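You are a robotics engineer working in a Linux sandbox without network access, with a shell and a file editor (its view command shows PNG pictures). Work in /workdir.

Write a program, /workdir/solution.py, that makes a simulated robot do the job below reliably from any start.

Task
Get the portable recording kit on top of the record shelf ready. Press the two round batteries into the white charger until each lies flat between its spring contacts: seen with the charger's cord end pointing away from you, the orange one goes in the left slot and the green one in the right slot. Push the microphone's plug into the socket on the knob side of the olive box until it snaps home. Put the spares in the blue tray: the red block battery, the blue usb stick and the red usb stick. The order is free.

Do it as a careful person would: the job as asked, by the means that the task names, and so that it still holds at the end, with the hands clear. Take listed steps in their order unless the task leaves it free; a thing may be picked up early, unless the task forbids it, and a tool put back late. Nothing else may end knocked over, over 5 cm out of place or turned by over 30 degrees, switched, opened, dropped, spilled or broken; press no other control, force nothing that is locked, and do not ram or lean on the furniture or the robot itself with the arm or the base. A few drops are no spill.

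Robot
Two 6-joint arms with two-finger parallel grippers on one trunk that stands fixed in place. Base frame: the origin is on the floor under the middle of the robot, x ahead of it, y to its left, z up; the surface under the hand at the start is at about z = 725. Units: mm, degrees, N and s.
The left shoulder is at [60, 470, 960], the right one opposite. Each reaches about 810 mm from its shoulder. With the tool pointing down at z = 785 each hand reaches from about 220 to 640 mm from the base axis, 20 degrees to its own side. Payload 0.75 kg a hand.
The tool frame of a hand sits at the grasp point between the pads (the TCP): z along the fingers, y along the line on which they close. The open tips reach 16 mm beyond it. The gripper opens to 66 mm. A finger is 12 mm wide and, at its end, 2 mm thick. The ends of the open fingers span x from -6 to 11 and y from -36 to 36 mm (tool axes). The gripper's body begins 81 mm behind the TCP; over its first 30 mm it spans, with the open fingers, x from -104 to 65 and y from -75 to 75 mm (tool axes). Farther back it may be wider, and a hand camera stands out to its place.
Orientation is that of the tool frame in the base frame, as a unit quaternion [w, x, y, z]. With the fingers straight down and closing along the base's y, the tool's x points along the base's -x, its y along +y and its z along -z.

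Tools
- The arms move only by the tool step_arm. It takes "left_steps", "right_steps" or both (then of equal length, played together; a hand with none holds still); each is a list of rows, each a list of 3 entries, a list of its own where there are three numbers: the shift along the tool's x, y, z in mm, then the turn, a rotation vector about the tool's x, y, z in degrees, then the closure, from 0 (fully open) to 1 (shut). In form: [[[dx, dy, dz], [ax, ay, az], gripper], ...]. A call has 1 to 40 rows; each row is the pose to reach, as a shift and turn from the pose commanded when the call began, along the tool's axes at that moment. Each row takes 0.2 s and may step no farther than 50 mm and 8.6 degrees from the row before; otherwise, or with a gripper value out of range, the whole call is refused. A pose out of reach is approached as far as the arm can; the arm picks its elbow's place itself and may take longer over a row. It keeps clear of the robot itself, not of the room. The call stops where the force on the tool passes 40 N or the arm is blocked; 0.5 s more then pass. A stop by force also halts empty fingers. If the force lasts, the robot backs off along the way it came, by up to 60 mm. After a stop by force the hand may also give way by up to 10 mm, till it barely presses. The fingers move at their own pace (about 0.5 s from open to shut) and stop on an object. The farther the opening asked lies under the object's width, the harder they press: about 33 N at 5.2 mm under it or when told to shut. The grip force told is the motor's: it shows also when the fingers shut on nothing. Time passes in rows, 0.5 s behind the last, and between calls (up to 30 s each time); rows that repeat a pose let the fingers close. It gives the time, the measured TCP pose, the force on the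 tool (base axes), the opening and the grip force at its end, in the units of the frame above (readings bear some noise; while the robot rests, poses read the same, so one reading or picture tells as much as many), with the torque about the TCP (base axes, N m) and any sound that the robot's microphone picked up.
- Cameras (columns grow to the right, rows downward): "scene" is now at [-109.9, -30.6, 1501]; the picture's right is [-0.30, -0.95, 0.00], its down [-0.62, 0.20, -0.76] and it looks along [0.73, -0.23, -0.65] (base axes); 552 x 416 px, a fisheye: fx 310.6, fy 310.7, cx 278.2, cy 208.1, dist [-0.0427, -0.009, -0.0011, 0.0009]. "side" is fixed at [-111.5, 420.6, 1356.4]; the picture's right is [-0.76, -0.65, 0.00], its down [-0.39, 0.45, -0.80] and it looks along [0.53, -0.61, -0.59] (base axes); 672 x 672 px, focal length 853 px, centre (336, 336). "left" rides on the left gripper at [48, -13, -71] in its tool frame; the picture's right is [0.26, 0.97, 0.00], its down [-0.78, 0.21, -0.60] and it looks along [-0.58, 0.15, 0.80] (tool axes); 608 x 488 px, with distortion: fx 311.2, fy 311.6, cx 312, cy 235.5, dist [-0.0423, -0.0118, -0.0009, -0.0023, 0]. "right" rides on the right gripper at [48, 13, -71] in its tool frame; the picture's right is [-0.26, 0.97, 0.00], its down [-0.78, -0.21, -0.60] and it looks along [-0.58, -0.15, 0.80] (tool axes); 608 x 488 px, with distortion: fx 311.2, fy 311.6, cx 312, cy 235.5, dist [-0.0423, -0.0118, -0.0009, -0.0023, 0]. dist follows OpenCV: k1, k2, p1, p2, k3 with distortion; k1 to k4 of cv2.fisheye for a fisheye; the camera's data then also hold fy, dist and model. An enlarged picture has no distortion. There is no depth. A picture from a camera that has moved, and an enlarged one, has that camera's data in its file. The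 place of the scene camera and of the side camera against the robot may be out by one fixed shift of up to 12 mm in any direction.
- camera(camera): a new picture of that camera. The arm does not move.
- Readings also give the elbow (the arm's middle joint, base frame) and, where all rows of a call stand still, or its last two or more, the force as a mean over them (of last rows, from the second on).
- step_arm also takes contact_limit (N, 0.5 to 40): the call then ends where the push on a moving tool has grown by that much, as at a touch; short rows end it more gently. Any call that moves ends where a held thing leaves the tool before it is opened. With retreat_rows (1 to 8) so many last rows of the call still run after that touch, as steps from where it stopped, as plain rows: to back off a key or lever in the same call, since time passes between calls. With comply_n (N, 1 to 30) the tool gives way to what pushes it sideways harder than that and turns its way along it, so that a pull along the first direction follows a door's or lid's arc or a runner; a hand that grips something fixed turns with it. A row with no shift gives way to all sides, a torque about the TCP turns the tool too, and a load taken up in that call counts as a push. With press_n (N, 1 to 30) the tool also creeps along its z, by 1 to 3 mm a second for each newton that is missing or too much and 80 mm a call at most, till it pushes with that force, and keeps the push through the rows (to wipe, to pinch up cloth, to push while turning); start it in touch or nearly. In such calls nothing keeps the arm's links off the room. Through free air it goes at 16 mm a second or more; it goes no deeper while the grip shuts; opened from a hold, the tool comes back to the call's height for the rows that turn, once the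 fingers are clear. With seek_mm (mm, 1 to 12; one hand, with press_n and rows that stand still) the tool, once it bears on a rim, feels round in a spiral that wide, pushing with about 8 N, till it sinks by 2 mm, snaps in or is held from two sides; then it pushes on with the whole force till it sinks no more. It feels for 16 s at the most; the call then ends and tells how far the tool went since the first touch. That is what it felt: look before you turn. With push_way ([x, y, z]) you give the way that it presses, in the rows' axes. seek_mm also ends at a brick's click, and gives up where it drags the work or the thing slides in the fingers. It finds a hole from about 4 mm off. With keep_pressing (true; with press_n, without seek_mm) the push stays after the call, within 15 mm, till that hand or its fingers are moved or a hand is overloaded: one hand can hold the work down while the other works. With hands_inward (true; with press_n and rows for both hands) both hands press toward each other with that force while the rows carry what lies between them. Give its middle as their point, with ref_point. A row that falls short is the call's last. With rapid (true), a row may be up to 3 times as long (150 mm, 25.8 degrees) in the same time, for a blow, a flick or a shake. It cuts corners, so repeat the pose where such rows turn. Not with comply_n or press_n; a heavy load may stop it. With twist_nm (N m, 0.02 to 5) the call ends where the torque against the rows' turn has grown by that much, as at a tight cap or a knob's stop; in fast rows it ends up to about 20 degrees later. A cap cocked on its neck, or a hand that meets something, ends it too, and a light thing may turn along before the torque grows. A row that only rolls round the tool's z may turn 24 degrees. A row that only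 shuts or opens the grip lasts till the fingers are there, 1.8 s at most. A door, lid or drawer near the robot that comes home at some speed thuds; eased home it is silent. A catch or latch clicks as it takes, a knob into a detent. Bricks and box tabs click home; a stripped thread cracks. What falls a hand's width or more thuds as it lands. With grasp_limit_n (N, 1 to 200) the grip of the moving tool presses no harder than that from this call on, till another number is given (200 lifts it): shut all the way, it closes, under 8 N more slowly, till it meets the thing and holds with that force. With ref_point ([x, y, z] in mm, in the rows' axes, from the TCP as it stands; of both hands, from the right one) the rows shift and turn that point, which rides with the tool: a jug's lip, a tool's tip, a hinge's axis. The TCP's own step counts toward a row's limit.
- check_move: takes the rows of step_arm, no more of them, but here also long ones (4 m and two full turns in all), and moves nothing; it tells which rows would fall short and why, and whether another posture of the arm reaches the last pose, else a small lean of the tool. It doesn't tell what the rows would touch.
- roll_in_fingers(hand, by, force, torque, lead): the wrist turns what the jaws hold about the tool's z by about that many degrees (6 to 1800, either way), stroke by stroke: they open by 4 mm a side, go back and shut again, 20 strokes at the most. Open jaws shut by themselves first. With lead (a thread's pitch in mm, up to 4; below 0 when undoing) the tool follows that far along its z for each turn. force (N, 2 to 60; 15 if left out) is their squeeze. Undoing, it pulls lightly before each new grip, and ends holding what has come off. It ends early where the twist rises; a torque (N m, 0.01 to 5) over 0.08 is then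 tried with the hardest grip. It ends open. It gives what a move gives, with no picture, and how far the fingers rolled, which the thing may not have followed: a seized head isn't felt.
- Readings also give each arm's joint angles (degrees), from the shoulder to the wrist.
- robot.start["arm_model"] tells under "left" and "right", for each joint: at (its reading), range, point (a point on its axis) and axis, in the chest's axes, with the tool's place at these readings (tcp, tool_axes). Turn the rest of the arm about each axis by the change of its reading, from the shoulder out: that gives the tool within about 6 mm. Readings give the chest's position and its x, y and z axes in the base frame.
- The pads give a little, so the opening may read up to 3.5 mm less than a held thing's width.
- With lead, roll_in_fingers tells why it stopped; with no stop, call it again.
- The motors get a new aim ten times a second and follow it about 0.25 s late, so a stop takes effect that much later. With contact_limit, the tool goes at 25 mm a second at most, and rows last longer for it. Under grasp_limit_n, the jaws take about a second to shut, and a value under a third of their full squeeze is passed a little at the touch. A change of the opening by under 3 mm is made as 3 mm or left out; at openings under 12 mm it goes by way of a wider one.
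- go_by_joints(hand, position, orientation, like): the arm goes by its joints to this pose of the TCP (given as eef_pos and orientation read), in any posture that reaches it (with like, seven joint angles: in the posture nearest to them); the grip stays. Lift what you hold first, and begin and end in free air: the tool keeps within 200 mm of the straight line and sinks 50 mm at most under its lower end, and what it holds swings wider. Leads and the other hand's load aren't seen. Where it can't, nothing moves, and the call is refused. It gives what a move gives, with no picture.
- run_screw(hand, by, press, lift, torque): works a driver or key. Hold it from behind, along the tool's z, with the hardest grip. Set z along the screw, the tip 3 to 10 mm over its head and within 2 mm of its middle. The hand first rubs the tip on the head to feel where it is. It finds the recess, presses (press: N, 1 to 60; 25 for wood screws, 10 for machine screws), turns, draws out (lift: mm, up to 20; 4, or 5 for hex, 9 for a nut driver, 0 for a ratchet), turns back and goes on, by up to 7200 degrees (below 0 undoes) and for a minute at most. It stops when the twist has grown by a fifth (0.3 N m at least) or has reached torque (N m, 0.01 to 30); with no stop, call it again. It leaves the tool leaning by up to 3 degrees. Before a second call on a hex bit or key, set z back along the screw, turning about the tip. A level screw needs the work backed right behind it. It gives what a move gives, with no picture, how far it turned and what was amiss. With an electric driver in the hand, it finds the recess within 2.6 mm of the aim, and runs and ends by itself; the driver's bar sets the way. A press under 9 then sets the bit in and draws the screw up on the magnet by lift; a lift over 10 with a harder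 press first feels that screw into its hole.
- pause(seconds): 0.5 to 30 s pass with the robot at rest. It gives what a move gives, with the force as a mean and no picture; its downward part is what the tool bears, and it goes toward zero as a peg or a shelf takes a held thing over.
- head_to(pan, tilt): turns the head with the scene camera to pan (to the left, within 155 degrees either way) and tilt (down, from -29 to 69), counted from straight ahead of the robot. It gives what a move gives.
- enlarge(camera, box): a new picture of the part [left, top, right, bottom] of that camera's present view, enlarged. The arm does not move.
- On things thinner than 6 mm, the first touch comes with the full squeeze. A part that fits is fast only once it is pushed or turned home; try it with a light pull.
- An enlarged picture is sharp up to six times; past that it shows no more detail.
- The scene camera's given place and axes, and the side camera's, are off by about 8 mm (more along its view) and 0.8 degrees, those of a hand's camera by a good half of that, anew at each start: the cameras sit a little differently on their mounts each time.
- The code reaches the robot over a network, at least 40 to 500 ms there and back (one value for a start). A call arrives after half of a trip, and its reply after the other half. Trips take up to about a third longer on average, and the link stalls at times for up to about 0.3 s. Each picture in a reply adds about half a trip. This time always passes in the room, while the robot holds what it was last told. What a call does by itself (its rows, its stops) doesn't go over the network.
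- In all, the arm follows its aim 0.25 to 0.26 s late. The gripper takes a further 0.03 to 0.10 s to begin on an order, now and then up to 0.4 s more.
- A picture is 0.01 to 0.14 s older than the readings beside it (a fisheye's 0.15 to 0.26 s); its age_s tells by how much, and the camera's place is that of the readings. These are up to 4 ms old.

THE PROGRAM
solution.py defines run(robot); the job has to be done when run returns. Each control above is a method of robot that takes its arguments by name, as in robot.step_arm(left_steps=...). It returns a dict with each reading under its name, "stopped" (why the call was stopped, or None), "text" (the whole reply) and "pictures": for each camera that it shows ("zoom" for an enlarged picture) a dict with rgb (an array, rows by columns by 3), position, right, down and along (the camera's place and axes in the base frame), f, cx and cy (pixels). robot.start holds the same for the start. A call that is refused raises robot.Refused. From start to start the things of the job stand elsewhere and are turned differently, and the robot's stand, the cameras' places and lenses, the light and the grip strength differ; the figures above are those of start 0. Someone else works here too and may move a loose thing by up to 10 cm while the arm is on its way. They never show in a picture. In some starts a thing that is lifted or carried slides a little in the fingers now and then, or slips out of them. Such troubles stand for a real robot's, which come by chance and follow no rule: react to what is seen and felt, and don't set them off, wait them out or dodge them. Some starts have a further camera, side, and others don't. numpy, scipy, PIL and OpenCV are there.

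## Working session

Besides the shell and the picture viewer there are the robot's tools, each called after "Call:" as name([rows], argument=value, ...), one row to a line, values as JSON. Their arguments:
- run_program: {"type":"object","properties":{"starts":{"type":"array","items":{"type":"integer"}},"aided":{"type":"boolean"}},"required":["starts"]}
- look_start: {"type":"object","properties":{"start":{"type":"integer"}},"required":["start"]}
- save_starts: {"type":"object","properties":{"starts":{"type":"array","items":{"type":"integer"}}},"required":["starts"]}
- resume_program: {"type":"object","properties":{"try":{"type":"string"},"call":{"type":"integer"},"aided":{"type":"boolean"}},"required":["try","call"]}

Start 0 reads:
t: 0.0
left_eef_pos: [329.3, 130.1, 993.1]
left_orientation: [-0.003, 0.001, 1.0, 0.005]
left_wrist_force: [-0.8, 0.1, -0.5]
left_moment: [-0.04, -0.02, 0.01]
left_finger_gap: 65.9
left_gripper_force: 0.1
left_joint angles: [51.6, 15.8, 0.0, 81.8, 0.0, 83.2, 51.5]
left_elbow: [146.0, 361.1, 1233.1]
right_eef_pos: [329.3, -131.2, 1043.8]
right_orientation: [-0.003, 0.0, 1.0, -0.005]
right_wrist_force: [-0.4, 1.0, 0.3]
right_moment: [-0.01, 0.02, -0.02]
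right_finger_gap: 65.9
right_gripper_force: 0.1
right_joint angles: [51.5, 15.0, 0.0, 73.2, 0.0, 92.5, 51.5]
right_elbow: [144.1, -363.9, 1234.0]
chest position: [0.1, -0.1, 959.8]
chest axes: [[1.0, 0.0, 0.0], [0.0, 1.0, 0.0], [0.0, 0.0, 1.0]]
head pan, tilt: [-17.5, 40.5]
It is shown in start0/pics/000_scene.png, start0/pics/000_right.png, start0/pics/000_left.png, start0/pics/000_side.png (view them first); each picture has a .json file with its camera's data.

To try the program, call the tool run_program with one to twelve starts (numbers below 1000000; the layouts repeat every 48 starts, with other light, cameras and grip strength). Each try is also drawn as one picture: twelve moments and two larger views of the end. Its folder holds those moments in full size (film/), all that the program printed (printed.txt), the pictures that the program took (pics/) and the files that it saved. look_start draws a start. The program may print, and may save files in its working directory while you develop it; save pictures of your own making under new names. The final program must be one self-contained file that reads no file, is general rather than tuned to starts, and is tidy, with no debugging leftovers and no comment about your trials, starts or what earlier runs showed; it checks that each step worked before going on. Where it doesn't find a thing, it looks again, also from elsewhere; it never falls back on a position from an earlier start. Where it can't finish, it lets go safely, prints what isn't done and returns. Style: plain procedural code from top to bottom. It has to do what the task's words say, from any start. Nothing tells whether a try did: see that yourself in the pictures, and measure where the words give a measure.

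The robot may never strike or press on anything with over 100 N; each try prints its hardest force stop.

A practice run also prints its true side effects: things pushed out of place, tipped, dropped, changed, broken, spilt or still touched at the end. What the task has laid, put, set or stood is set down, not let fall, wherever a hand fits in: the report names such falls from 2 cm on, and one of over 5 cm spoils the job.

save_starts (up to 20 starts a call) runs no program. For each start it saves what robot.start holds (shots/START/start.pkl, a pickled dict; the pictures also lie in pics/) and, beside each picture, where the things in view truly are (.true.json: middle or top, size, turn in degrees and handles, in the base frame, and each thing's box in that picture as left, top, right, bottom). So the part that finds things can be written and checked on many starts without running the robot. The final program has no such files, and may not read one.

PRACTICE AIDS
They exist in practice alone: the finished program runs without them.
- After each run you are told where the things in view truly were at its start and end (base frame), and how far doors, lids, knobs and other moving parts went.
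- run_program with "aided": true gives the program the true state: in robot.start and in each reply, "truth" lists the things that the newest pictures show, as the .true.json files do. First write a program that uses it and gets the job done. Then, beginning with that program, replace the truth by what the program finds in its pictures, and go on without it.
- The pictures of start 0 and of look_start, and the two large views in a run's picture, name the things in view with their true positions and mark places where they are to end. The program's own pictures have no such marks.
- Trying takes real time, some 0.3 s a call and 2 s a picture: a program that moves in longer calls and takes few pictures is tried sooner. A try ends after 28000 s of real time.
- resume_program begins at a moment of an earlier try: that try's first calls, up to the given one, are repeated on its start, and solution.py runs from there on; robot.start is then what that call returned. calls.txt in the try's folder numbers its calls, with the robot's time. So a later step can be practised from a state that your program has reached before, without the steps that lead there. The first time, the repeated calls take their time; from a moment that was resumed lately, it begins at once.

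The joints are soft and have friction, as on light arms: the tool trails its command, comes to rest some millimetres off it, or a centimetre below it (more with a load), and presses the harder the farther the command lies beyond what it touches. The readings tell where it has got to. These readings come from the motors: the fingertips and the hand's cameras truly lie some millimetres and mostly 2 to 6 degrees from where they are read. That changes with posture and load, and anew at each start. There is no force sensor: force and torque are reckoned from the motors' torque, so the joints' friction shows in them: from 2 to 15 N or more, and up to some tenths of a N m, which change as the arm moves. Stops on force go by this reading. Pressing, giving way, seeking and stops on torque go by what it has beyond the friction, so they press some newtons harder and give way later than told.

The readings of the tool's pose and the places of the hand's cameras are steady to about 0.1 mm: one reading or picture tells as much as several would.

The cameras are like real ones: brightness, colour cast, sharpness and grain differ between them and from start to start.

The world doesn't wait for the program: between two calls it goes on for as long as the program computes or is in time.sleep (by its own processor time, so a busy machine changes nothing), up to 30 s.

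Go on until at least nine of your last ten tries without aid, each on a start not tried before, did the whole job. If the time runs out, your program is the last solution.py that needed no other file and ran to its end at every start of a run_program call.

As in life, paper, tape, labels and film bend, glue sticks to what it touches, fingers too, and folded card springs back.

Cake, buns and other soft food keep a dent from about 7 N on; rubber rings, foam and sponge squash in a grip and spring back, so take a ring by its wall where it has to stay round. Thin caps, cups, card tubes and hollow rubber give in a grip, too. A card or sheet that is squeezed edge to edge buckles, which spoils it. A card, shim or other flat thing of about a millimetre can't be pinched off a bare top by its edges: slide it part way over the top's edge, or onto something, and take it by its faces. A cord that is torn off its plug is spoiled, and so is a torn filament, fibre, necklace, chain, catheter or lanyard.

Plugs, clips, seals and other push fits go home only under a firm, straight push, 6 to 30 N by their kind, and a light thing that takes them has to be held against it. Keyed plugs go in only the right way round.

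```bash
cd /workdir; ls -laR . | head -50; cat start0/pics/000_scene.json; nproc; free -g; python3 -V; pip list 2>/dev/null
```

```text
.:
total 16
drwxr-xr-x  4 agent agent 4096 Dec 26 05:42 .
drwxr-xr-x 22 root  root  4096 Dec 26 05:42 ..
drwxr-xr-x  2 agent agent 4096 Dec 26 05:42 pics
drwxr-xr-x  3 agent agent 4096 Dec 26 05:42 start0

./pics:
total 8
drwxr-xr-x 2 agent agent 4096 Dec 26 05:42 .
drwxr-xr-x 4 agent agent 4096 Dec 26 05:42 ..

./start0:
total 12
drwxr-xr-x 3 agent agent 4096 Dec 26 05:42 .
drwxr-xr-x 4 agent agent 4096 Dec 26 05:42 ..
drwxr-xr-x 2 agent agent 4096 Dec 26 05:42 pics

./start0/pics:
total 1824
drwxr-xr-x 2 agent agent   4096 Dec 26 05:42 .
drwxr-xr-x 3 agent agent   4096 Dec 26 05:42 ..
-rw-r--r-- 1 agent agent    275 Jan  1  1970 000_left.json
-rw-r--r-- 1 agent agent 464239 Jan  1  1970 000_left.png
-rw-r--r-- 1 agent agent    278 Jan  1  1970 000_right.json
-rw-r--r-- 1 agent agent 443752 Jan  1  1970 000_right.png
-rw-r--r-- 1 agent agent    274 Jan  1  1970 000_scene.json
-rw-r--r-- 1 agent agent 360393 Jan  1  1970 000_scene.png
-rw-r--r-- 1 agent agent    198 Jan  1  1970 000_side.json
-rw-r--r-- 1 agent agent 565803 Jan  1  1970 000_side.png
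{"position": [-109.9, -30.6, 1501.0], "right": [-0.3012, -0.9536, 0.0], "down": [-0.619, 0.1955, -0.7607], "along": [0.7253, -0.2291, -0.6492], "f": 310.6, "cx": 278.2, "cy": 208.1, "fy": 310.7, "dist": [-0.0427, -0.009, -0.0011, 0.0009], "model": "fisheye", "age_s": 0.225}2
               total        used        free      shared  buff/cache   available
Mem:               3           0           3           0           0           3
Swap:              0           0           0
Python 3.13.15
```

View /workdir/start0/pics/000_scene.png

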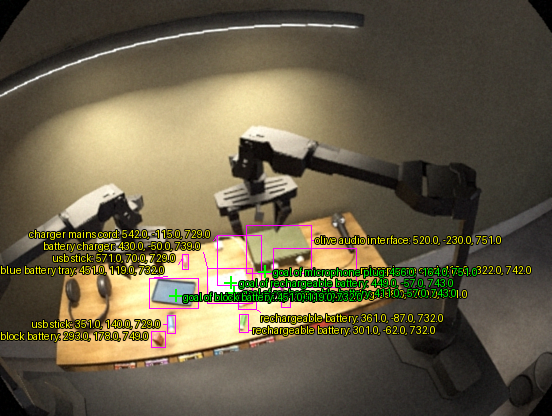

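View /workdir/start0/pics/000_right.png

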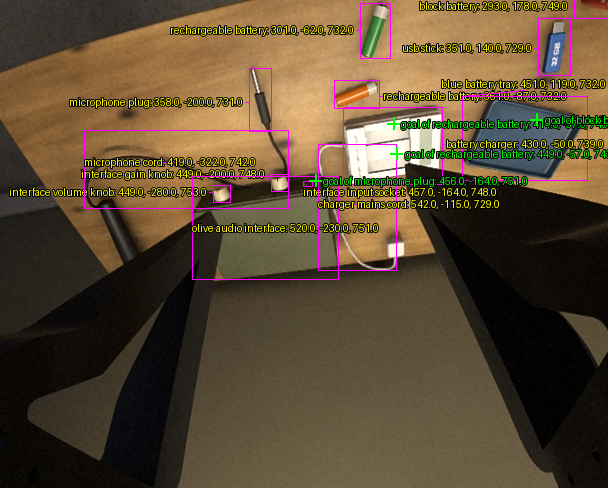

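View /workdir/start0/pics/000_left.png

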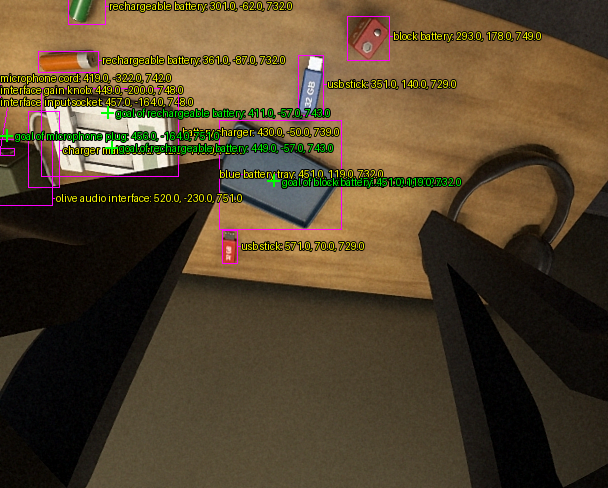

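View /workdir/start0/pics/000_side.png

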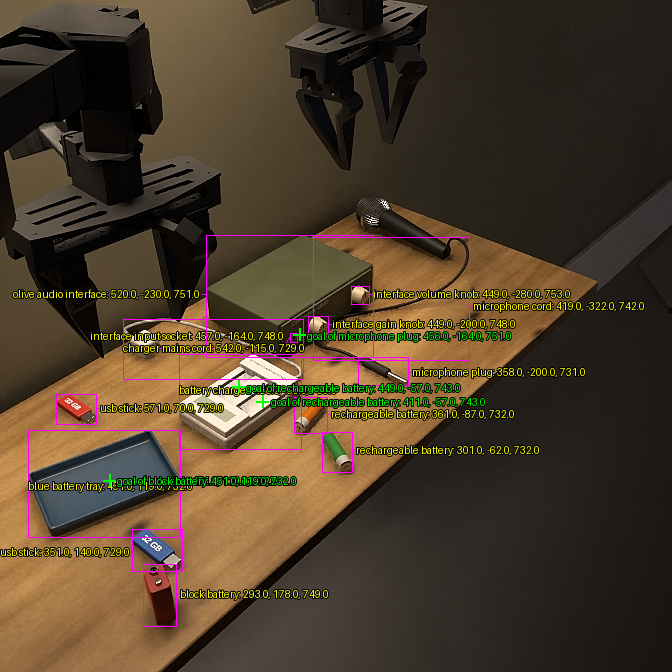

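Call:
save_starts(starts=[0,1,2,3,4,5,6,7,8,9,10,11,12,13,14,15,16,17,18,19])

```text
shots/0: start.pkl, pics/000_scene.true.json, pics/000_right.true.json, pics/000_left.true.json, pics/000_side.true.json
shots/1: start.pkl, pics/000_scene.true.json, pics/000_right.true.json, pics/000_left.true.json, pics/000_side.true.json
shots/2: start.pkl, pics/000_scene.true.json, pics/000_right.true.json, pics/000_left.true.json, pics/000_side.true.json
shots/3: start.pkl, pics/000_scene.true.json, pics/000_right.true.json, pics/000_left.true.json, pics/000_side.true.json
shots/4: start.pkl, pics/000_scene.true.json, pics/000_right.true.json, pics/000_left.true.json, pics/000_side.true.json
shots/5: start.pkl, pics/000_scene.true.json, pics/000_right.true.json, pics/000_left.true.json, pics/000_side.true.json
shots/6: start.pkl, pics/000_scene.true.json, pics/000_right.true.json, pics/000_left.true.json, pics/000_side.true.json
shots/7: start.pkl, pics/000_scene.true.json, pics/000_right.true.json, pics/000_left.true.json, pics/000_side.true.json
shots/8: start.pkl, pics/000_scene.true.json, pics/000_right.true.json, pics/000_left.true.json, pics/000_side.true.json
shots/9: start.pkl, pics/000_scene.true.json, pics/000_right.true.json, pics/000_left.true.json, pics/000_side.true.json
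shots/10: start.pkl, pics/000_scene.true.json, pics/000_right.true.json, pics/000_left.true.json, pics/000_side.true.json
shots/11: start.pkl, pics/000_scene.true.json, pics/000_right.true.json, pics/000_left.true.json, pics/000_side.true.json
shots/12: start.pkl, pics/000_scene.true.json, pics/000_right.true.json, pics/000_left.true.json, pics/000_side.true.json
shots/13: start.pkl, pics/000_scene.true.json, pics/000_right.true.json, pics/000_left.true.json, pics/000_side.true.json
shots/14: start.pkl, pics/000_scene.true.json, pics/000_right.true.json, pics/000_left.true.json, pics/000_side.true.json
shots/15: start.pkl, pics/000_scene.true.json, pics/000_right.true.json, pics/000_left.true.json, pics/000_side.true.json
shots/16: start.pkl, pics/000_scene.true.json, pics/000_right.true.json, pics/000_left.true.json, pics/000_side.true.json
shots/17: start.pkl, pics/000_scene.true.json, pics/000_right.true.json, pics/000_left.true.json, pics/000_side.true.json
shots/18: start.pkl, pics/000_scene.true.json, pics/000_right.true.json, pics/000_left.true.json, pics/000_side.true.json
shots/19: start.pkl, pics/000_scene.true.json, pics/000_right.true.json, pics/000_left.true.json, pics/000_side.true.json
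```

```bash
cd /workdir; ls -R shots | head -40; python3 -c "
import numpy, scipy, cv2, PIL
print(numpy.__version__, scipy.__version__, cv2.__version__, PIL.__version__)"; python3 -c "import matplotlib" ; python3 -c "import sklearn"; python3 -c "import torch"; which gcc
```

```text
shots:
0
1
10
11
12
13
14
15
16
17
18
19
2
3
4
5
6
7
8
9

shots/0:
pics
start.pkl

shots/0/pics:
000_left.json
000_left.png
000_left.true.json
000_right.json
000_right.png
000_right.true.json
000_scene.json
000_scene.png
000_scene.true.json
000_side.json
000_side.png
000_side.true.json

2.3.5 1.16.1 4.12.0 12.3.0Traceback (most recent call last):
  File "<string>", line 1, in <module>
    import matplotlib
ModuleNotFoundError: No module named 'matplotlib'
Traceback (most recent call last):
  File "<string>", line 1, in <module>
    import sklearn
ModuleNotFoundError: No module named 'sklearn'
Traceback (most recent call last):
  File "<string>", line 1, in <module>
    import torch
ModuleNotFoundError: No module named 'torch'
which: no gcc in (/usr/local/sbin:/usr/local/bin:/usr/sbin:/usr/bin:/sbin:/bin)
```

```bash
cd /workdir; cat shots/0/pics/000_scene.true.json; echo; cat shots/0/pics/000_right.json; echo; python3 -c "
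import pickle
s=pickle.load(open('shots/0/start.pkl','rb'))
for k,v in s.items():
    if k=='pictures':
        for c,p in v.items(): print(c,{a:(b if a!='rgb' else b.shape) for a,b in p.items()})
    else: print(k,repr(v))
"
```

```text
{"time_s": 0.0, "things": [{"name": "rechargeable battery", "centre": [361.0, -87.0, 732.0], "size": [50.0, 14.0, 14.0], "yaw": 101.0, "tilt": 0, "foot_top_z": [725.0, 739.0], "box": [238, 298, 256, 309]}, {"name": "first charger slot", "top": [449.0, -57.0, 743.0], "size": [53.0, 17.0], "yaw": 90.0}, {"name": "rechargeable battery", "centre": [301.0, -62.0, 732.0], "size": [50.0, 14.0, 14.0], "yaw": 154.0, "tilt": 0, "foot_top_z": [725.0, 739.0], "box": [239, 314, 248, 332]}, {"name": "second charger slot", "top": [411.0, -57.0, 743.0], "size": [53.0, 17.0], "yaw": 90.0}, {"name": "usb stick", "centre": [351.0, 140.0, 729.0], "size": [18.0, 8.0, 42.0], "yaw": 90.0, "tilt": 90, "foot_top_z": [725.0, 733.0], "box": [167, 315, 175, 333]}, {"name": "blue battery tray", "centre": [451.0, 119.0, 732.0], "size": [130.0, 85.0, 14.0], "yaw": -109.0, "tilt": 0, "foot_top_z": [725.0, 739.0], "box": [149, 278, 198, 308]}, {"name": "usb stick", "centre": [571.0, 70.0, 729.0], "size": [18.0, 8.0, 42.0], "yaw": 90.0, "tilt": 90, "foot_top_z": [725.0, 733.0], "box": [182, 254, 188, 269]}, {"name": "block battery", "centre": [293.0, 178.0, 749.0], "size": [26.0, 18.0, 48.0], "yaw": -24.0, "tilt": 0, "foot_top_z": [725.0, 773.0], "box": [151, 331, 165, 347]}, {"name": "microphone plug", "centre": [358.0, -200.0, 731.0], "size": [12.0, 12.0, 36.0], "yaw": 90.0, "tilt": 90, "foot_top_z": [725.0, 737.0], "box": [281, 287, 290, 307]}, {"name": "interface input socket", "centre": [457.0, -164.0, 748.0], "size": [13.0, 13.0, 3.0], "yaw": -90.0, "tilt": 90, "foot_top_z":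 [741.0, 755.0]}, {"name": "battery charger", "centre": [430.0, -50.0, 739.0], "size": [76.0, 116.0, 29.0], "yaw": 180.0, "tilt": 0, "foot_top_z": [725.0, 754.0], "box": [207, 268, 252, 303]}, {"name": "interface gain knob", "centre": [449.0, -200.0, 748.0], "handles": [[447.0, -200.0, 748.0]], "moves": "turns", "axis": [1.0, 0.0, -0.01], "pivot": [457.0, -200.0, 748.0], "now": 135.0, "shut_open": [0.0, 270.0]}, {"name": "interface volume knob", "centre": [449.0, -280.0, 753.0], "handles": [[447.0, -280.0, 753.0]], "moves": "turns", "axis": [1.0, 0.0, -0.01], "pivot": [457.0, -280.0, 753.0], "now": 135.0, "shut_open": [0.0, 270.0]}, {"name": "olive audio interface", "centre": [520.0, -230.0, 751.0], "size": [178.0, 124.0, 52.0], "yaw": -90.0, "tilt": 0, "foot_top_z": [725.0, 778.0], "box": [246, 225, 311, 273]}, {"name": "microphone cord", "centre": [419.0, -322.0, 742.0], "corners": [[387.0, -429.0, 773.0], [442.0, -461.0, 736.0], [453.0, -196.0, 727.0], [380.0, -200.0, 730.0]], "top_z": 776.0, "box": [273, 248, 356, 287]}, {"name": "charger mains cord", "centre": [542.0, -115.0, 729.0], "corners": [[420.0, -106.0, 735.0], [424.0, -141.0, 728.0], [641.0, -90.0, 727.0], [640.0, -54.0, 734.0]], "top_z": 735.0, "box": [217, 235, 261, 285]}]}
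{"position": [280.9, -118.1, 1115.2], "right": [0.2545, 0.967, -0.0117], "down": [0.7795, -0.198, 0.5942], "along": [0.5724, -0.1603, -0.8042], "f": 311.2, "cx": 312.0, "cy": 235.5, "fy": 311.6, "dist": [-0.0423, -0.0118, -0.0009, -0.0023, 0], "model": "radial", "age_s": 0.051}
stopped None
text 't: 0.0\nleft_eef_pos: [329.3, 130.1, 993.1]\nleft_orientation: [-0.003, 0.001, 1.0, 0.005]\nleft_wrist_force: [-0.8, 0.1, -0.5]\nleft_moment: [-0.04, -0.02, 0.01]\nleft_finger_gap: 65.9\nleft_gripper_force: 0.1\nleft_joint angles: [51.6, 15.8, 0.0, 81.8, 0.0, 83.2, 51.5]\nleft_elbow: [146.0, 361.1, 1233.1]\nright_eef_pos: [329.3, -131.2, 1043.8]\nright_orientation: [-0.003, 0.0, 1.0, -0.005]\nright_wrist_force: [-0.4, 1.0, 0.3]\nright_moment: [-0.01, 0.02, -0.02]\nright_finger_gap: 65.9\nright_gripper_force: 0.1\nright_joint angles: [51.5, 15.0, 0.0, 73.2, 0.0, 92.5, 51.5]\nright_elbow: [144.1, -363.9, 1234.0]\nchest position: [0.1, -0.1, 959.8]\nchest axes: [[1.0, 0.0, 0.0], [0.0, 1.0, 0.0], [0.0, 0.0, 1.0]]\nhead pan, tilt: [-17.5, 40.5]'
t 0.0
left_eef_pos [329.3, 130.1, 993.1]
left_orientation [-0.003, 0.001, 1.0, 0.005]
left_wrist_force [-0.8, 0.1, -0.5]
left_moment [-0.04, -0.02, 0.01]
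left_finger_gap 65.9
left_gripper_force 0.1
left_joint angles [51.6, 15.8, 0.0, 81.8, 0.0, 83.2, 51.5]
left_elbow [146.0, 361.1, 1233.1]
right_eef_pos [329.3, -131.2, 1043.8]
right_orientation [-0.003, 0.0, 1.0, -0.005]
right_wrist_force [-0.4, 1.0, 0.3]
right_moment [-0.01, 0.02, -0.02]
right_finger_gap 65.9
right_gripper_force 0.1
right_joint angles [51.5, 15.0, 0.0, 73.2, 0.0, 92.5, 51.5]
right_elbow [144.1, -363.9, 1234.0]
chest position [0.1, -0.1, 959.8]
chest axes [[1.0, 0.0, 0.0], [0.0, 1.0, 0.0], [0.0, 0.0, 1.0]]
head pan, tilt [-17.5, 40.5]
scene {'position': array([-109.9,  -30.6, 1501. ]), 'right': array([-0.3012, -0.9536,  0.    ]), 'down': array([-0.619 ,  0.1955, -0.7607]), 'along': array([ 0.7253, -0.2291, -0.6492]), 'f': 310.6, 'cx': 278.2, 'cy': 208.1, 'fy': 310.7, 'dist': array([-0.0427, -0.009 , -0.0011,  0.0009]), 'model': 'fisheye', 'age_s': 0.225, 'rgb': (416, 552, 3)}
right {'position': array([ 280.9, -118.1, 1115.2]), 'right': array([ 0.2545,  0.967 , -0.0117]), 'down': array([ 0.7795, -0.198 ,  0.5942]), 'along': array([ 0.5724, -0.1603, -0.8042]), 'f': 311.2, 'cx': 312.0, 'cy': 235.5, 'fy': 311.6, 'dist': array([-0.0423, -0.0118, -0.0009, -0.0023,  0.    ]), 'model': 'radial', 'age_s': 0.051, 'rgb': (488, 608, 3)}
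left {'position': array([ 281.9,  116.4, 1063.2]), 'right': array([-0.2553,  0.9668,  0.012 ]), 'down': array([0.7801, 0.1986, 0.5933]), 'along': array([ 0.5712,  0.1609, -0.8049]), 'f': 311.2, 'cx': 312.0, 'cy': 235.5, 'fy': 311.6, 'dist': array([-0.0423, -0.0118, -0.0009, -0.0023,  0.    ]), 'model': 'radial', 'age_s': 0.03, 'rgb': (488, 608, 3)}
side {'position': array([-111.5,  420.6, 1356.4]), 'right': array([-0.7563, -0.6542,  0.    ]), 'down': array([-0.3883,  0.4489, -0.8048]), 'along': array([ 0.5265, -0.6087, -0.5935]), 'f': 852.9, 'cx': 336.0, 'cy': 336.0, 'age_s': 0.035, 'rgb': (672, 672, 3)}
arm_model {'left': {'at': [51.62, 15.77, 0.0, 81.85, 0.0, 83.17, 51.48], 'range': [[-175.0, 175.0], [-104.0, 70.0], [0.0, 0.0], [2.0, 178.0], [-175.0, 175.0], [-105.0, 126.0], [-175.0, 175.0]], 'point': [[60.0, 470.0, -48.1], [60.0, 470.0, 0.0], [60.0, 470.0, 0.0], [146.2, 361.2, 272.5], [269.3, 205.8, 246.0], [330.8, 128.1, 232.8], [329.9, 129.2, 128.0]], 'axis': [[0.0, 0.0, -1.0], [0.7839, 0.6208, 0.0], [0.0, 0.0, 0.0], [0.7839, 0.6208, 0.0], [-0.6154, 0.777, 0.1325], [0.7839, 0.6209, 0.0], [0.0085, -0.0107, 0.9999]], 'slides': [False, False, False, False, False, False, False], 'tcp': [329.2, 130.2, 33.0], 'tool_axes': [[-1.0, 0.0017, 0.0077], [0.0018, 0.9999, 0.0107], [-0.0077, 0.0107, -0.9999]]}, 'right': {'at': [51.55, 15.05, 0.0, 73.21, -0.04, 92.47, 51.47], 'range': [[-175.0, 175.0], [-104.0, 70.0], [0.0, 0.0], [2.0, 178.0], [-175.0, 175.0], [-105.0, 126.0], [-175.0, 175.0]], 'point': [[60.0, -470.0, -48.0], [60.0, -470.0, 0.0], [60.0, -470.0, 0.0], [144.2, -364.0, 274.3], [268.5, -207.4, 280.4], [330.7, -129.1, 283.4], [329.9, -130.2, 178.7]], 'axis': [[0.0, 0.0, 1.0], [-0.7831, 0.6218, 0.0], [0.0, 0.0, 0.0], [-0.7831, 0.6218, 0.0], [0.6216, 0.7828, 0.0305], [-0.7831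, 0.6219, -0.0007], [-0.0073, -0.0102, -0.9999]], 'slides': [False, False, False, False, False, False, False], 'tcp': [329.3, -131.2, 83.7], 'tool_axes': [[-1.0, -0.0006, 0.0065], [-0.0006, 0.9999, -0.0102], [-0.0065, -0.0102, -0.9999]]}}
```

Call:
save_starts(starts=[20,21,22,23,24,25,26,27,28,29,30,31,32,33,34,35])

```text
shots/20: start.pkl, pics/000_scene.true.json, pics/000_right.true.json, pics/000_left.true.json, pics/000_side.true.json
shots/21: start.pkl, pics/000_scene.true.json, pics/000_right.true.json, pics/000_left.true.json, pics/000_side.true.json
shots/22: start.pkl, pics/000_scene.true.json, pics/000_right.true.json, pics/000_left.true.json, pics/000_side.true.json
shots/23: start.pkl, pics/000_scene.true.json, pics/000_right.true.json, pics/000_left.true.json, pics/000_side.true.json
shots/24: start.pkl, pics/000_scene.true.json, pics/000_right.true.json, pics/000_left.true.json, pics/000_side.true.json
shots/25: start.pkl, pics/000_scene.true.json, pics/000_right.true.json, pics/000_left.true.json, pics/000_side.true.json
shots/26: start.pkl, pics/000_scene.true.json, pics/000_right.true.json, pics/000_left.true.json, pics/000_side.true.json
shots/27: start.pkl, pics/000_scene.true.json, pics/000_right.true.json, pics/000_left.true.json, pics/000_side.true.json
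shots/28: start.pkl, pics/000_scene.true.json, pics/000_right.true.json, pics/000_left.true.json, pics/000_side.true.json
shots/29: start.pkl, pics/000_scene.true.json, pics/000_right.true.json, pics/000_left.true.json, pics/000_side.true.json
shots/30: start.pkl, pics/000_scene.true.json, pics/000_right.true.json, pics/000_left.true.json, pics/000_side.true.json
shots/31: start.pkl, pics/000_scene.true.json, pics/000_right.true.json, pics/000_left.true.json, pics/000_side.true.json
shots/32: start.pkl, pics/000_scene.true.json, pics/000_right.true.json, pics/000_left.true.json, pics/000_side.true.json
shots/33: start.pkl, pics/000_scene.true.json, pics/000_right.true.json, pics/000_left.true.json, pics/000_side.true.json
shots/34: start.pkl, pics/000_scene.true.json, pics/000_right.true.json, pics/000_left.true.json, pics/000_side.true.json
shots/35: start.pkl, pics/000_scene.true.json, pics/000_right.true.json, pics/000_left.true.json, pics/000_side.true.json
```

```bash
cd /workdir; mkdir -p dev view; cat > dev/mont.py <<'E'
import sys, cv2, numpy as np
def mont(ims, cols, out, w=None):
    ims=[cv2.imread(i) if isinstance(i,str) else i for i in ims]
    if w: ims=[cv2.resize(i,(w,int(i.shape[0]*w/i.shape[1])),interpolation=cv2.INTER_AREA if w<i.shape[1] else cv2.INTER_CUBIC) for i in ims]
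    H=max(i.shape[0] for i in ims); W=max(i.shape[1] for i in ims)
    rows=(len(ims)+cols-1)//cols
    M=np.zeros((rows*H,cols*W,3),np.uint8)
    for k,i in enumerate(ims):
        M[k//cols*H:k//cols*H+i.shape[0],k%cols*W:k%cols*W+i.shape[1]]=i
    cv2.imwrite(out,M)
if __name__=='__main__':
    mont(sys.argv[4:],int(sys.argv[2]),sys.argv[1],int(sys.argv[3]) or None)
E
python3 dev/mont.py view/a.png 3 600 shots/{1,2,3,4,5,6,7,8,9}/pics/000_side.png
python3 - <<'E'
import json,pickle,glob
for s in range(36):
    T={}
    L=[]
    for c in ['scene','side','left','right']:
        for t in json.load(open(f'shots/{s}/pics/000_{c}.true.json'))['things']:
            k=(t['name'],tuple(t.get('centre',t.get('top'))))
            if k not in T: T[k]=t
    st=pickle.load(open(f'shots/{s}/start.pkl','rb'))
    print(s,st['left_eef_pos'],st['right_eef_pos'],st['chest position'],st['head pan, tilt'])
    print('   ','; '.join(f"{k[0].replace('rechargeable ','').replace('interface ','').replace('battery charger','CHG').replace('microphone','mic').replace('blue battery ','').replace('olive audio ','')} {[int(x) for x in k[1]]} {int(t.get('yaw',0))}" for k,t in T.items() if 'cord' not in k[0] and 'knob' not in k[0] and 'slot' not in k[0]))
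E
```

```text
0 [329.3, 130.1, 993.1] [329.3, -131.2, 1043.8] [0.1, -0.1, 959.8] [-17.5, 40.5]
    battery [361, -87, 732] 101; battery [301, -62, 732] 154; usb stick [351, 140, 729] 90; tray [451, 119, 732] -109; usb stick [571, 70, 729] 90; block battery [293, 178, 749] -24; mic plug [358, -200, 731] 90; input socket [457, -164, 748] -90; CHG [430, -50, 739] 180; interface [520, -230, 751] -90
1 [318.0, 156.4, 1028.6] [375.0, -184.8, 993.6] [0.0, -0.0, 959.8] [-26.1, 59.2]
    battery [314, -167, 732] -94; battery [294, -70, 732] -148; usb stick [351, 140, 729] 90; tray [482, 204, 732] 107; usb stick [571, 70, 729] 90; block battery [338, 101, 749] 97; mic plug [358, -200, 731] 90; input socket [457, -164, 748] -90; interface [520, -230, 751] -90; CHG [430, -50, 739] -180
2 [331.2, 126.7, 1040.2] [383.1, -167.0, 985.1] [0.1, 0.0, 960.0] [-8.8, 60.5]
    battery [314, -147, 732] 136; battery [395, 58, 732] 19; usb stick [351, 140, 729] 90; tray [524, 202, 732] 23; usb stick [571, 70, 729] 90; block battery [296, 74, 749] 158; mic plug [358, -200, 731] 90; input socket [457, -164, 748] -90; interface [520, -230, 751] -90; CHG [430, -50, 739] 180
3 [273.8, 95.5, 1061.4] [336.0, -110.9, 995.7] [0.1, -0.0, 960.0] [27.7, 68.8]
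    battery [372, 61, 732] 29; battery [275, -75, 732] 92; usb stick [351, 140, 729] 90; tray [504, 199, 732] 36; usb stick [571, 70, 729] 90; block battery [294, 121, 749] -39; mic plug [358, -200, 731] 90; input socket [457, -164, 748] -90; CHG [430, -50, 739] -180; interface [520, -230, 751] -90
4 [325.6, 138.9, 1028.3] [334.7, -114.7, 996.0] [0.0, -0.2, 960.0] [11.8, 52.6]
    battery [347, -101, 732] 9; battery [374, 49, 732] 41; usb stick [351, 140, 729] 90; tray [486, 194, 732] 95; usb stick [571, 70, 729] 90; block battery [427, 57, 749] -21; mic plug [358, -200, 731] 90; input socket [457, -164, 748] -90; CHG [430, -50, 739] -180; interface [520, -230, 751] -90
5 [345.3, 79.3, 1031.1] [346.2, -234.4, 1022.3] [-0.1, 0.2, 960.0] [-17.2, 65.5]
    battery [343, -133, 732] 93; battery [290, -16, 732] -9; usb stick [351, 90, 729] 90; tray [501, 123, 732] 177; usb stick [571, 20, 729] 90; block battery [328, 33, 749] -12; mic plug [358, -250, 731] 90; input socket [457, -214, 748] -90; CHG [430, -100, 739] 180; interface [520, -280, 751] -90
6 [455.5, 329.0, 998.4] [285.8, -49.9, 1057.6] [-0.2, 0.0, 960.1] [26.6, 68.8]
    battery [285, 9, 732] 108; battery [336, 44, 732] -68; usb stick [351, 190, 729] 90; tray [521, 251, 732] 31; usb stick [571, 120, 729] 90; block battery [383, 234, 749] 164; mic plug [358, -150, 731] 90; input socket [457, -114, 748] -90; headphones [450, 460, 762] 90; CHG [430, 0, 739] 180; interface [520, -180, 751] -90
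7 [335.8, 113.4, 998.8] [325.4, -140.8, 1060.4] [-0.2, -0.0, 960.0] [26.9, 40.8]
    battery [280, -41, 732] -177; battery [272, 12, 732] -166; usb stick [351, 140, 729] 90; tray [494, 191, 732] 13; usb stick [571, 70, 729] 90; block battery [360, -28, 749] -14; mic plug [358, -200, 731] 90; input socket [457, -164, 748] -90; CHG [430, -50, 739] 180; interface [520, -230, 751] -90
8 [398.9, 125.5, 972.4] [397.0, -293.2, 998.6] [-0.2, -0.1, 960.0] [2.4, 61.9]
    battery [262, -183, 732] 102; battery [348, -192, 732] 92; usb stick [351, 90, 729] 90; tray [497, 164, 732] -75; usb stick [571, 20, 729] 90; block battery [357, 150, 749] 78; mic plug [358, -250, 731] 90; input socket [457, -214, 748] -90; interface [520, -280, 751] -90; CHG [430, -100, 739] 180; headphones [450, 360, 762] 90
9 [348.6, 61.8, 1035.9] [406.4, -321.7, 984.2] [-0.1, 0.1, 960.1] [-9.5, 52.5]
    battery [283, -62, 732] 3; battery [269, -140, 732] -87; usb stick [351, 90, 729] 90; tray [491, 99, 732] -174; usb stick [571, 20, 729] 90; block battery [303, 8, 749] 173; mic plug [358, -250, 731] 90; input socket [457, -214, 748] -90; interface [520, -280, 751] -90; CHG [430, -100, 739] 180
10 [335.4, 113.6, 1007.9] [361.1, -210.6, 979.4] [-0.1, 0.0, 960.0] [-22.9, 63.4]
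    battery [395, -60, 732] 19; battery [353, -114, 732] -23; usb stick [401, 140, 729] 90; tray [541, 188, 732] -4; usb stick [621, 70, 729] 90; block battery [401, 65, 749] 177; mic plug [408, -200, 731] 90; input socket [507, -164, 748] -90; interface [570, -230, 751] -90; CHG [480, -50, 739] 180
11 [315.3, 161.3, 1047.9] [331.4, -124.9, 1047.2] [0.1, -0.1, 960.0] [10.9, 38.7]
    battery [301, -107, 732] 67; battery [279, -12, 732] -150; usb stick [351, 140, 729] 90; tray [469, 183, 732] -76; usb stick [571, 70, 729] 90; block battery [351, 84, 749] 26; mic plug [358, -200, 731] 90; input socket [457, -164, 748] -90; CHG [430, -50, 739] 180; interface [520, -230, 751] -90
12 [346.6, 70.0, 973.3] [342.5, -240.7, 1048.0] [-0.3, -0.1, 960.0] [-36.0, 43.7]
    battery [303, -144, 732] 47; battery [268, 79, 732] 88; usb stick [351, 90, 729] 90; tray [468, 89, 732] -81; usb stick [571, 20, 729] 90; block battery [342, -83, 749] 149; mic plug [358, -250, 731] 90; input socket [457, -214, 748] -90; CHG [430, -100, 739] -180; interface [520, -280, 751] -90; charger mains plug [594, -100, 736] 90
13 [337.8, 107.1, 1046.4] [330.2, -127.0, 984.1] [0.0, 0.1, 959.9] [1.5, 52.2]
    battery [324, -112, 732] -96; battery [285, -66, 732] -110; usb stick [351, 140, 729] 90; tray [527, 143, 732] -176; usb stick [571, 70, 729] 90; block battery [278, 102, 749] -79; mic plug [358, -200, 731] 90; input socket [457, -164, 748] -90; CHG [430, -50, 739] 180; interface [520, -230, 751] -90
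14 [317.1, 157.3, 1067.9] [317.8, -155.4, 1026.1] [0.2, 0.1, 959.9] [-28.0, 55.5]
    battery [327, -138, 732] 160; battery [391, 25, 732] 157; usb stick [401, 140, 729] 90; tray [569, 169, 732] -153; usb stick [621, 70, 729] 90; block battery [348, 172, 749] -67; mic plug [408, -200, 731] 90; input socket [507, -164, 748] -90; CHG [480, -50, 739] 180; interface [570, -230, 751] -90
15 [323.2, 145.7, 1026.7] [343.9, -82.2, 1012.6] [-0.1, -0.1, 960.2] [15.6, 51.2]
    battery [330, -55, 732] -47; battery [276, 16, 732] -50; usb stick [351, 190, 729] 90; tray [430, 281, 732] 14; usb stick [571, 120, 729] 90; block battery [276, 159, 749] 43; mic plug [358, -150, 731] 90; input socket [457, -114, 748] -90; CHG [430, 0, 739] 180; interface [520, -180, 751] -90
16 [337.1, 109.8, 1028.0] [370.6, -193.1, 976.1] [-0.1, -0.1, 960.1] [4.7, 68.8]
    battery [309, -196, 732] 0; battery [369, 33, 732] -12; usb stick [351, 90, 729] 90; tray [485, 103, 732] -171; usb stick [571, 20, 729] 90; block battery [281, -1, 749] -4; mic plug [358, -250, 731] 90; input socket [457, -214, 748] -90; CHG [430, -100, 739] -180; interface [520, -280, 751] -90
17 [326.5, 136.6, 995.1] [366.7, -200.5, 972.1] [-0.1, 0.0, 960.2] [-5.2, 43.3]
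    battery [301, -79, 732] 8; battery [301, -139, 732] -134; usb stick [351, 140, 729] 90; tray [476, 104, 732] -79; usb stick [571, 70, 729] 90; block battery [325, 217, 749] 20; mic plug [358, -200, 731] 90; input socket [457, -164, 748] -90; interface [520, -230, 751] -90; CHG [430, -50, 739] -180
18 [320.6, 151.0, 1058.7] [275.0, -93.0, 1054.7] [-0.3, -0.2, 960.0] [-18.6, 68.8]
    battery [342, -93, 732] 179; battery [269, -21, 732] -37; usb stick [351, 140, 729] 90; tray [466, 168, 732] 40; usb stick [571, 70, 729] 90; block battery [312, 176, 749] -36; mic plug [358, -200, 731] 90; input socket [457, -164, 748] -90; CHG [430, -50, 739] 180; interface [520, -230, 751] -90
19 [357.8, 217.9, 1040.3] [377.2, -180.1, 993.6] [-0.1, 0.0, 959.9] [16.5, 64.3]
    battery [316, -42, 732] 119; battery [286, 123, 732] -121; usb stick [351, 140, 729] 90; tray [446, 221, 732] 8; usb stick [571, 70, 729] 90; block battery [298, 186, 749] -22; mic plug [358, -200, 731] 90; input socket [457, -164, 748] -90; interface [520, -230, 751] -90; CHG [430, -50, 739] -180
20 [375.5, 184.0, 994.0] [390.7, -147.4, 977.2] [0.4, -0.1, 960.0] [13.0, 32.8]
    battery [282, -110, 732] -132; battery [349, 7, 732] 117; usb stick [351, 140, 729] 90; tray [490, 164, 732] 146; usb stick [571, 70, 729] 90; block battery [412, 56, 749] 158; mic plug [358, -200, 731] 90; input socket [457, -164, 748] -90; CHG [430, -50, 739] 180; interface [520, -230, 751] -90
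21 [284.2, 56.6, 1059.9] [321.1, -149.5, 1027.2] [-0.1, 0.1, 960.0] [-31.1, 42.3]
    battery [284, -106, 732] -50; battery [283, 93, 732] -122; usb stick [351, 90, 729] 90; tray [483, 66, 732] -79; usb stick [571, 20, 729] 90; block battery [301, 18, 749] 158; mic plug [358, -250, 731] 90; input socket [457, -214, 748] -90; CHG [430, -100, 739] 180; interface [520, -280, 751] -90
22 [267.8, 112.5, 1066.0] [365.4, -203.8, 1042.5] [-0.0, 0.1, 960.1] [3.2, 64.8]
    battery [294, 51, 732] 162; battery [286, -18, 732] 138; usb stick [351, 140, 729] 90; tray [523, 181, 732] -177; usb stick [571, 70, 729] 90; block battery [342, -26, 749] 117; mic plug [358, -200, 731] 90; input socket [457, -164, 748] -90; interface [520, -230, 751] -90; CHG [430, -50, 739] -180
23 [330.9, 126.9, 1040.6] [379.1, -176.2, 995.1] [0.1, -0.0, 959.9] [27.4, 68.8]
    battery [417, -157, 732] 5; battery [327, -133, 732] 49; usb stick [351, 140, 729] 90; tray [524, 175, 732] -68; usb stick [571, 70, 729] 90; block battery [355, 186, 749] 61; mic plug [358, -200, 731] 90; input socket [457, -164, 748] -90; interface [520, -230, 751] -90; CHG [430, -50, 739] -180
24 [330.1, 128.2, 1025.5] [405.9, -243.3, 985.4] [0.1, -0.1, 960.0] [-9.1, 50.8]
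    battery [443, -150, 732] -68; battery [371, -131, 732] 91; usb stick [401, 140, 729] 90; tray [547, 213, 732] -131; usb stick [621, 70, 729] 90; block battery [335, 132, 749] -88; mic plug [408, -200, 731] 90; interface [570, -230, 751] -90; CHG [480, -50, 739] 180; mic [571, -465, 744] 87
25 [346.1, 75.8, 1035.6] [355.4, -220.7, 973.8] [-0.1, -0.1, 960.0] [-3.1, 68.7]
    battery [333, 12, 732] -94; battery [273, -34, 732] 117; usb stick [351, 90, 729] 90; tray [440, 40, 732] 90; usb stick [571, 20, 729] 90; block battery [370, 31, 749] -87; mic plug [358, -250, 731] 90; input socket [457, -214, 748] -90; CHG [430, -100, 739] -180; interface [520, -280, 751] -90
26 [350.0, 228.6, 1054.1] [341.1, -93.6, 973.4] [0.1, -0.1, 959.9] [3.4, 46.0]
    battery [338, -21, 732] 178; battery [312, 126, 732] -104; usb stick [401, 190, 729] 90; tray [506, 224, 732] -94; usb stick [621, 120, 729] 90; block battery [378, 148, 749] 30; mic plug [408, -150, 731] 90; input socket [507, -114, 748] -90; CHG [480, 0, 739] 180; interface [570, -180, 751] -90
27 [366.7, 200.8, 961.7] [326.2, -137.8, 1029.5] [-0.0, -0.1, 960.1] [-15.3, 61.1]
    battery [293, 32, 732] -131; battery [274, -85, 732] 91; usb stick [351, 140, 729] 90; tray [527, 187, 732] -173; usb stick [571, 70, 729] 90; block battery [279, 152, 749] 101; mic plug [358, -200, 731] 90; input socket [457, -164, 748] -90; headphones [450, 410, 762] 90; CHG [430, -50, 739] 180; interface [520, -230, 751] -90
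28 [390.1, 151.3, 978.0] [454.6, -265.7, 980.4] [0.1, 0.1, 960.0] [-27.8, 36.5]
    battery [267, 15, 732] -114; battery [355, -61, 732] -108; usb stick [351, 90, 729] 90; tray [498, 119, 732] 177; usb stick [571, 20, 729] 90; block battery [323, 143, 749] -158; mic plug [358, -250, 731] 90; input socket [457, -214, 748] -90; interface [520, -280, 751] -90; CHG [430, -100, 739] 180
29 [404.6, 221.3, 1018.5] [281.5, -69.4, 1052.4] [-0.1, -0.0, 960.1] [15.4, 65.1]
    battery [358, 2, 732] -96; battery [307, 114, 732] -109; usb stick [351, 190, 729] 90; tray [440, 140, 732] 90; usb stick [571, 120, 729] 90; block battery [365, 148, 749] -19; mic plug [358, -150, 731] 90; input socket [457, -114, 748] -90; CHG [430, 0, 739] 180; headphones [450, 460, 762] 90; interface [520, -180, 751] -90
30 [376.1, 183.6, 961.5] [330.6, -126.7, 1032.8] [0.1, 0.1, 960.2] [-22.6, 59.5]
    battery [353, -94, 732] 133; battery [314, -24, 732] -39; usb stick [351, 140, 729] 90; tray [477, 96, 732] -92; usb stick [571, 70, 729] 90; block battery [273, 147, 749] 113; mic plug [358, -200, 731] 90; input socket [457, -164, 748] -90; CHG [430, -50, 739] 180; headphones [450, 410, 762] 90; interface [520, -230, 751] -90
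31 [320.9, 149.3, 1024.6] [330.7, -127.5, 1011.4] [-0.1, 0.1, 959.9] [14.5, 53.0]
    battery [371, 54, 732] -86; battery [269, -29, 732] -168; usb stick [351, 140, 729] 90; tray [520, 171, 732] 163; usb stick [571, 70, 729] 90; block battery [307, 49, 749] 117; mic plug [358, -200, 731] 90; input socket [457, -164, 748] -90; CHG [430, -50, 739] 180; interface [520, -230, 751] -90
32 [338.6, 103.9, 984.4] [395.2, -218.9, 1014.0] [0.0, -0.1, 959.9] [12.2, 36.2]
    battery [287, -191, 732] -164; battery [270, 6, 732] 61; usb stick [351, 90, 729] 90; tray [491, 157, 732] 66; usb stick [571, 20, 729] 90; block battery [321, -84, 749] -79; mic plug [358, -250, 731] 90; input socket [457, -214, 748] -90; interface [520, -280, 751] -90; CHG [430, -100, 739] 180
33 [335.4, 113.2, 1015.6] [329.5, -130.4, 1034.3] [-0.2, -0.0, 959.9] [5.6, 63.0]
    battery [357, 7, 732] 116; battery [350, -116, 732] 0; usb stick [351, 140, 729] 90; tray [465, 191, 732] 150; usb stick [571, 70, 729] 90; block battery [272, 91, 749] 80; mic plug [358, -200, 731] 90; input socket [457, -164, 748] -90; CHG [430, -50, 739] 180; interface [520, -230, 751] -90
34 [390.0, 215.8, 969.3] [394.6, -137.3, 971.7] [0.1, -0.0, 960.1] [-1.6, 42.7]
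    battery [367, 105, 732] 117; battery [366, 34, 732] -2; usb stick [401, 190, 729] 90; tray [487, 270, 732] 13; usb stick [621, 120, 729] 90; block battery [326, 191, 749] -13; mic plug [408, -150, 731] 90; input socket [507, -114, 748] -90; interface [570, -180, 751] -90; CHG [480, 0, 739] 180
35 [322.8, 146.6, 1030.5] [336.7, -108.9, 990.1] [0.1, 0.0, 959.7] [4.3, 56.5]
    battery [332, -48, 732] -149; battery [289, 175, 732] 119; usb stick [351, 190, 729] 90; tray [502, 224, 732] -42; usb stick [571, 120, 729] 90; block battery [348, 18, 749] -168; mic plug [358, -150, 731] 90; input socket [457, -114, 748] -90; CHG [430, 0, 739] 180; interface [520, -180, 751] -90
```

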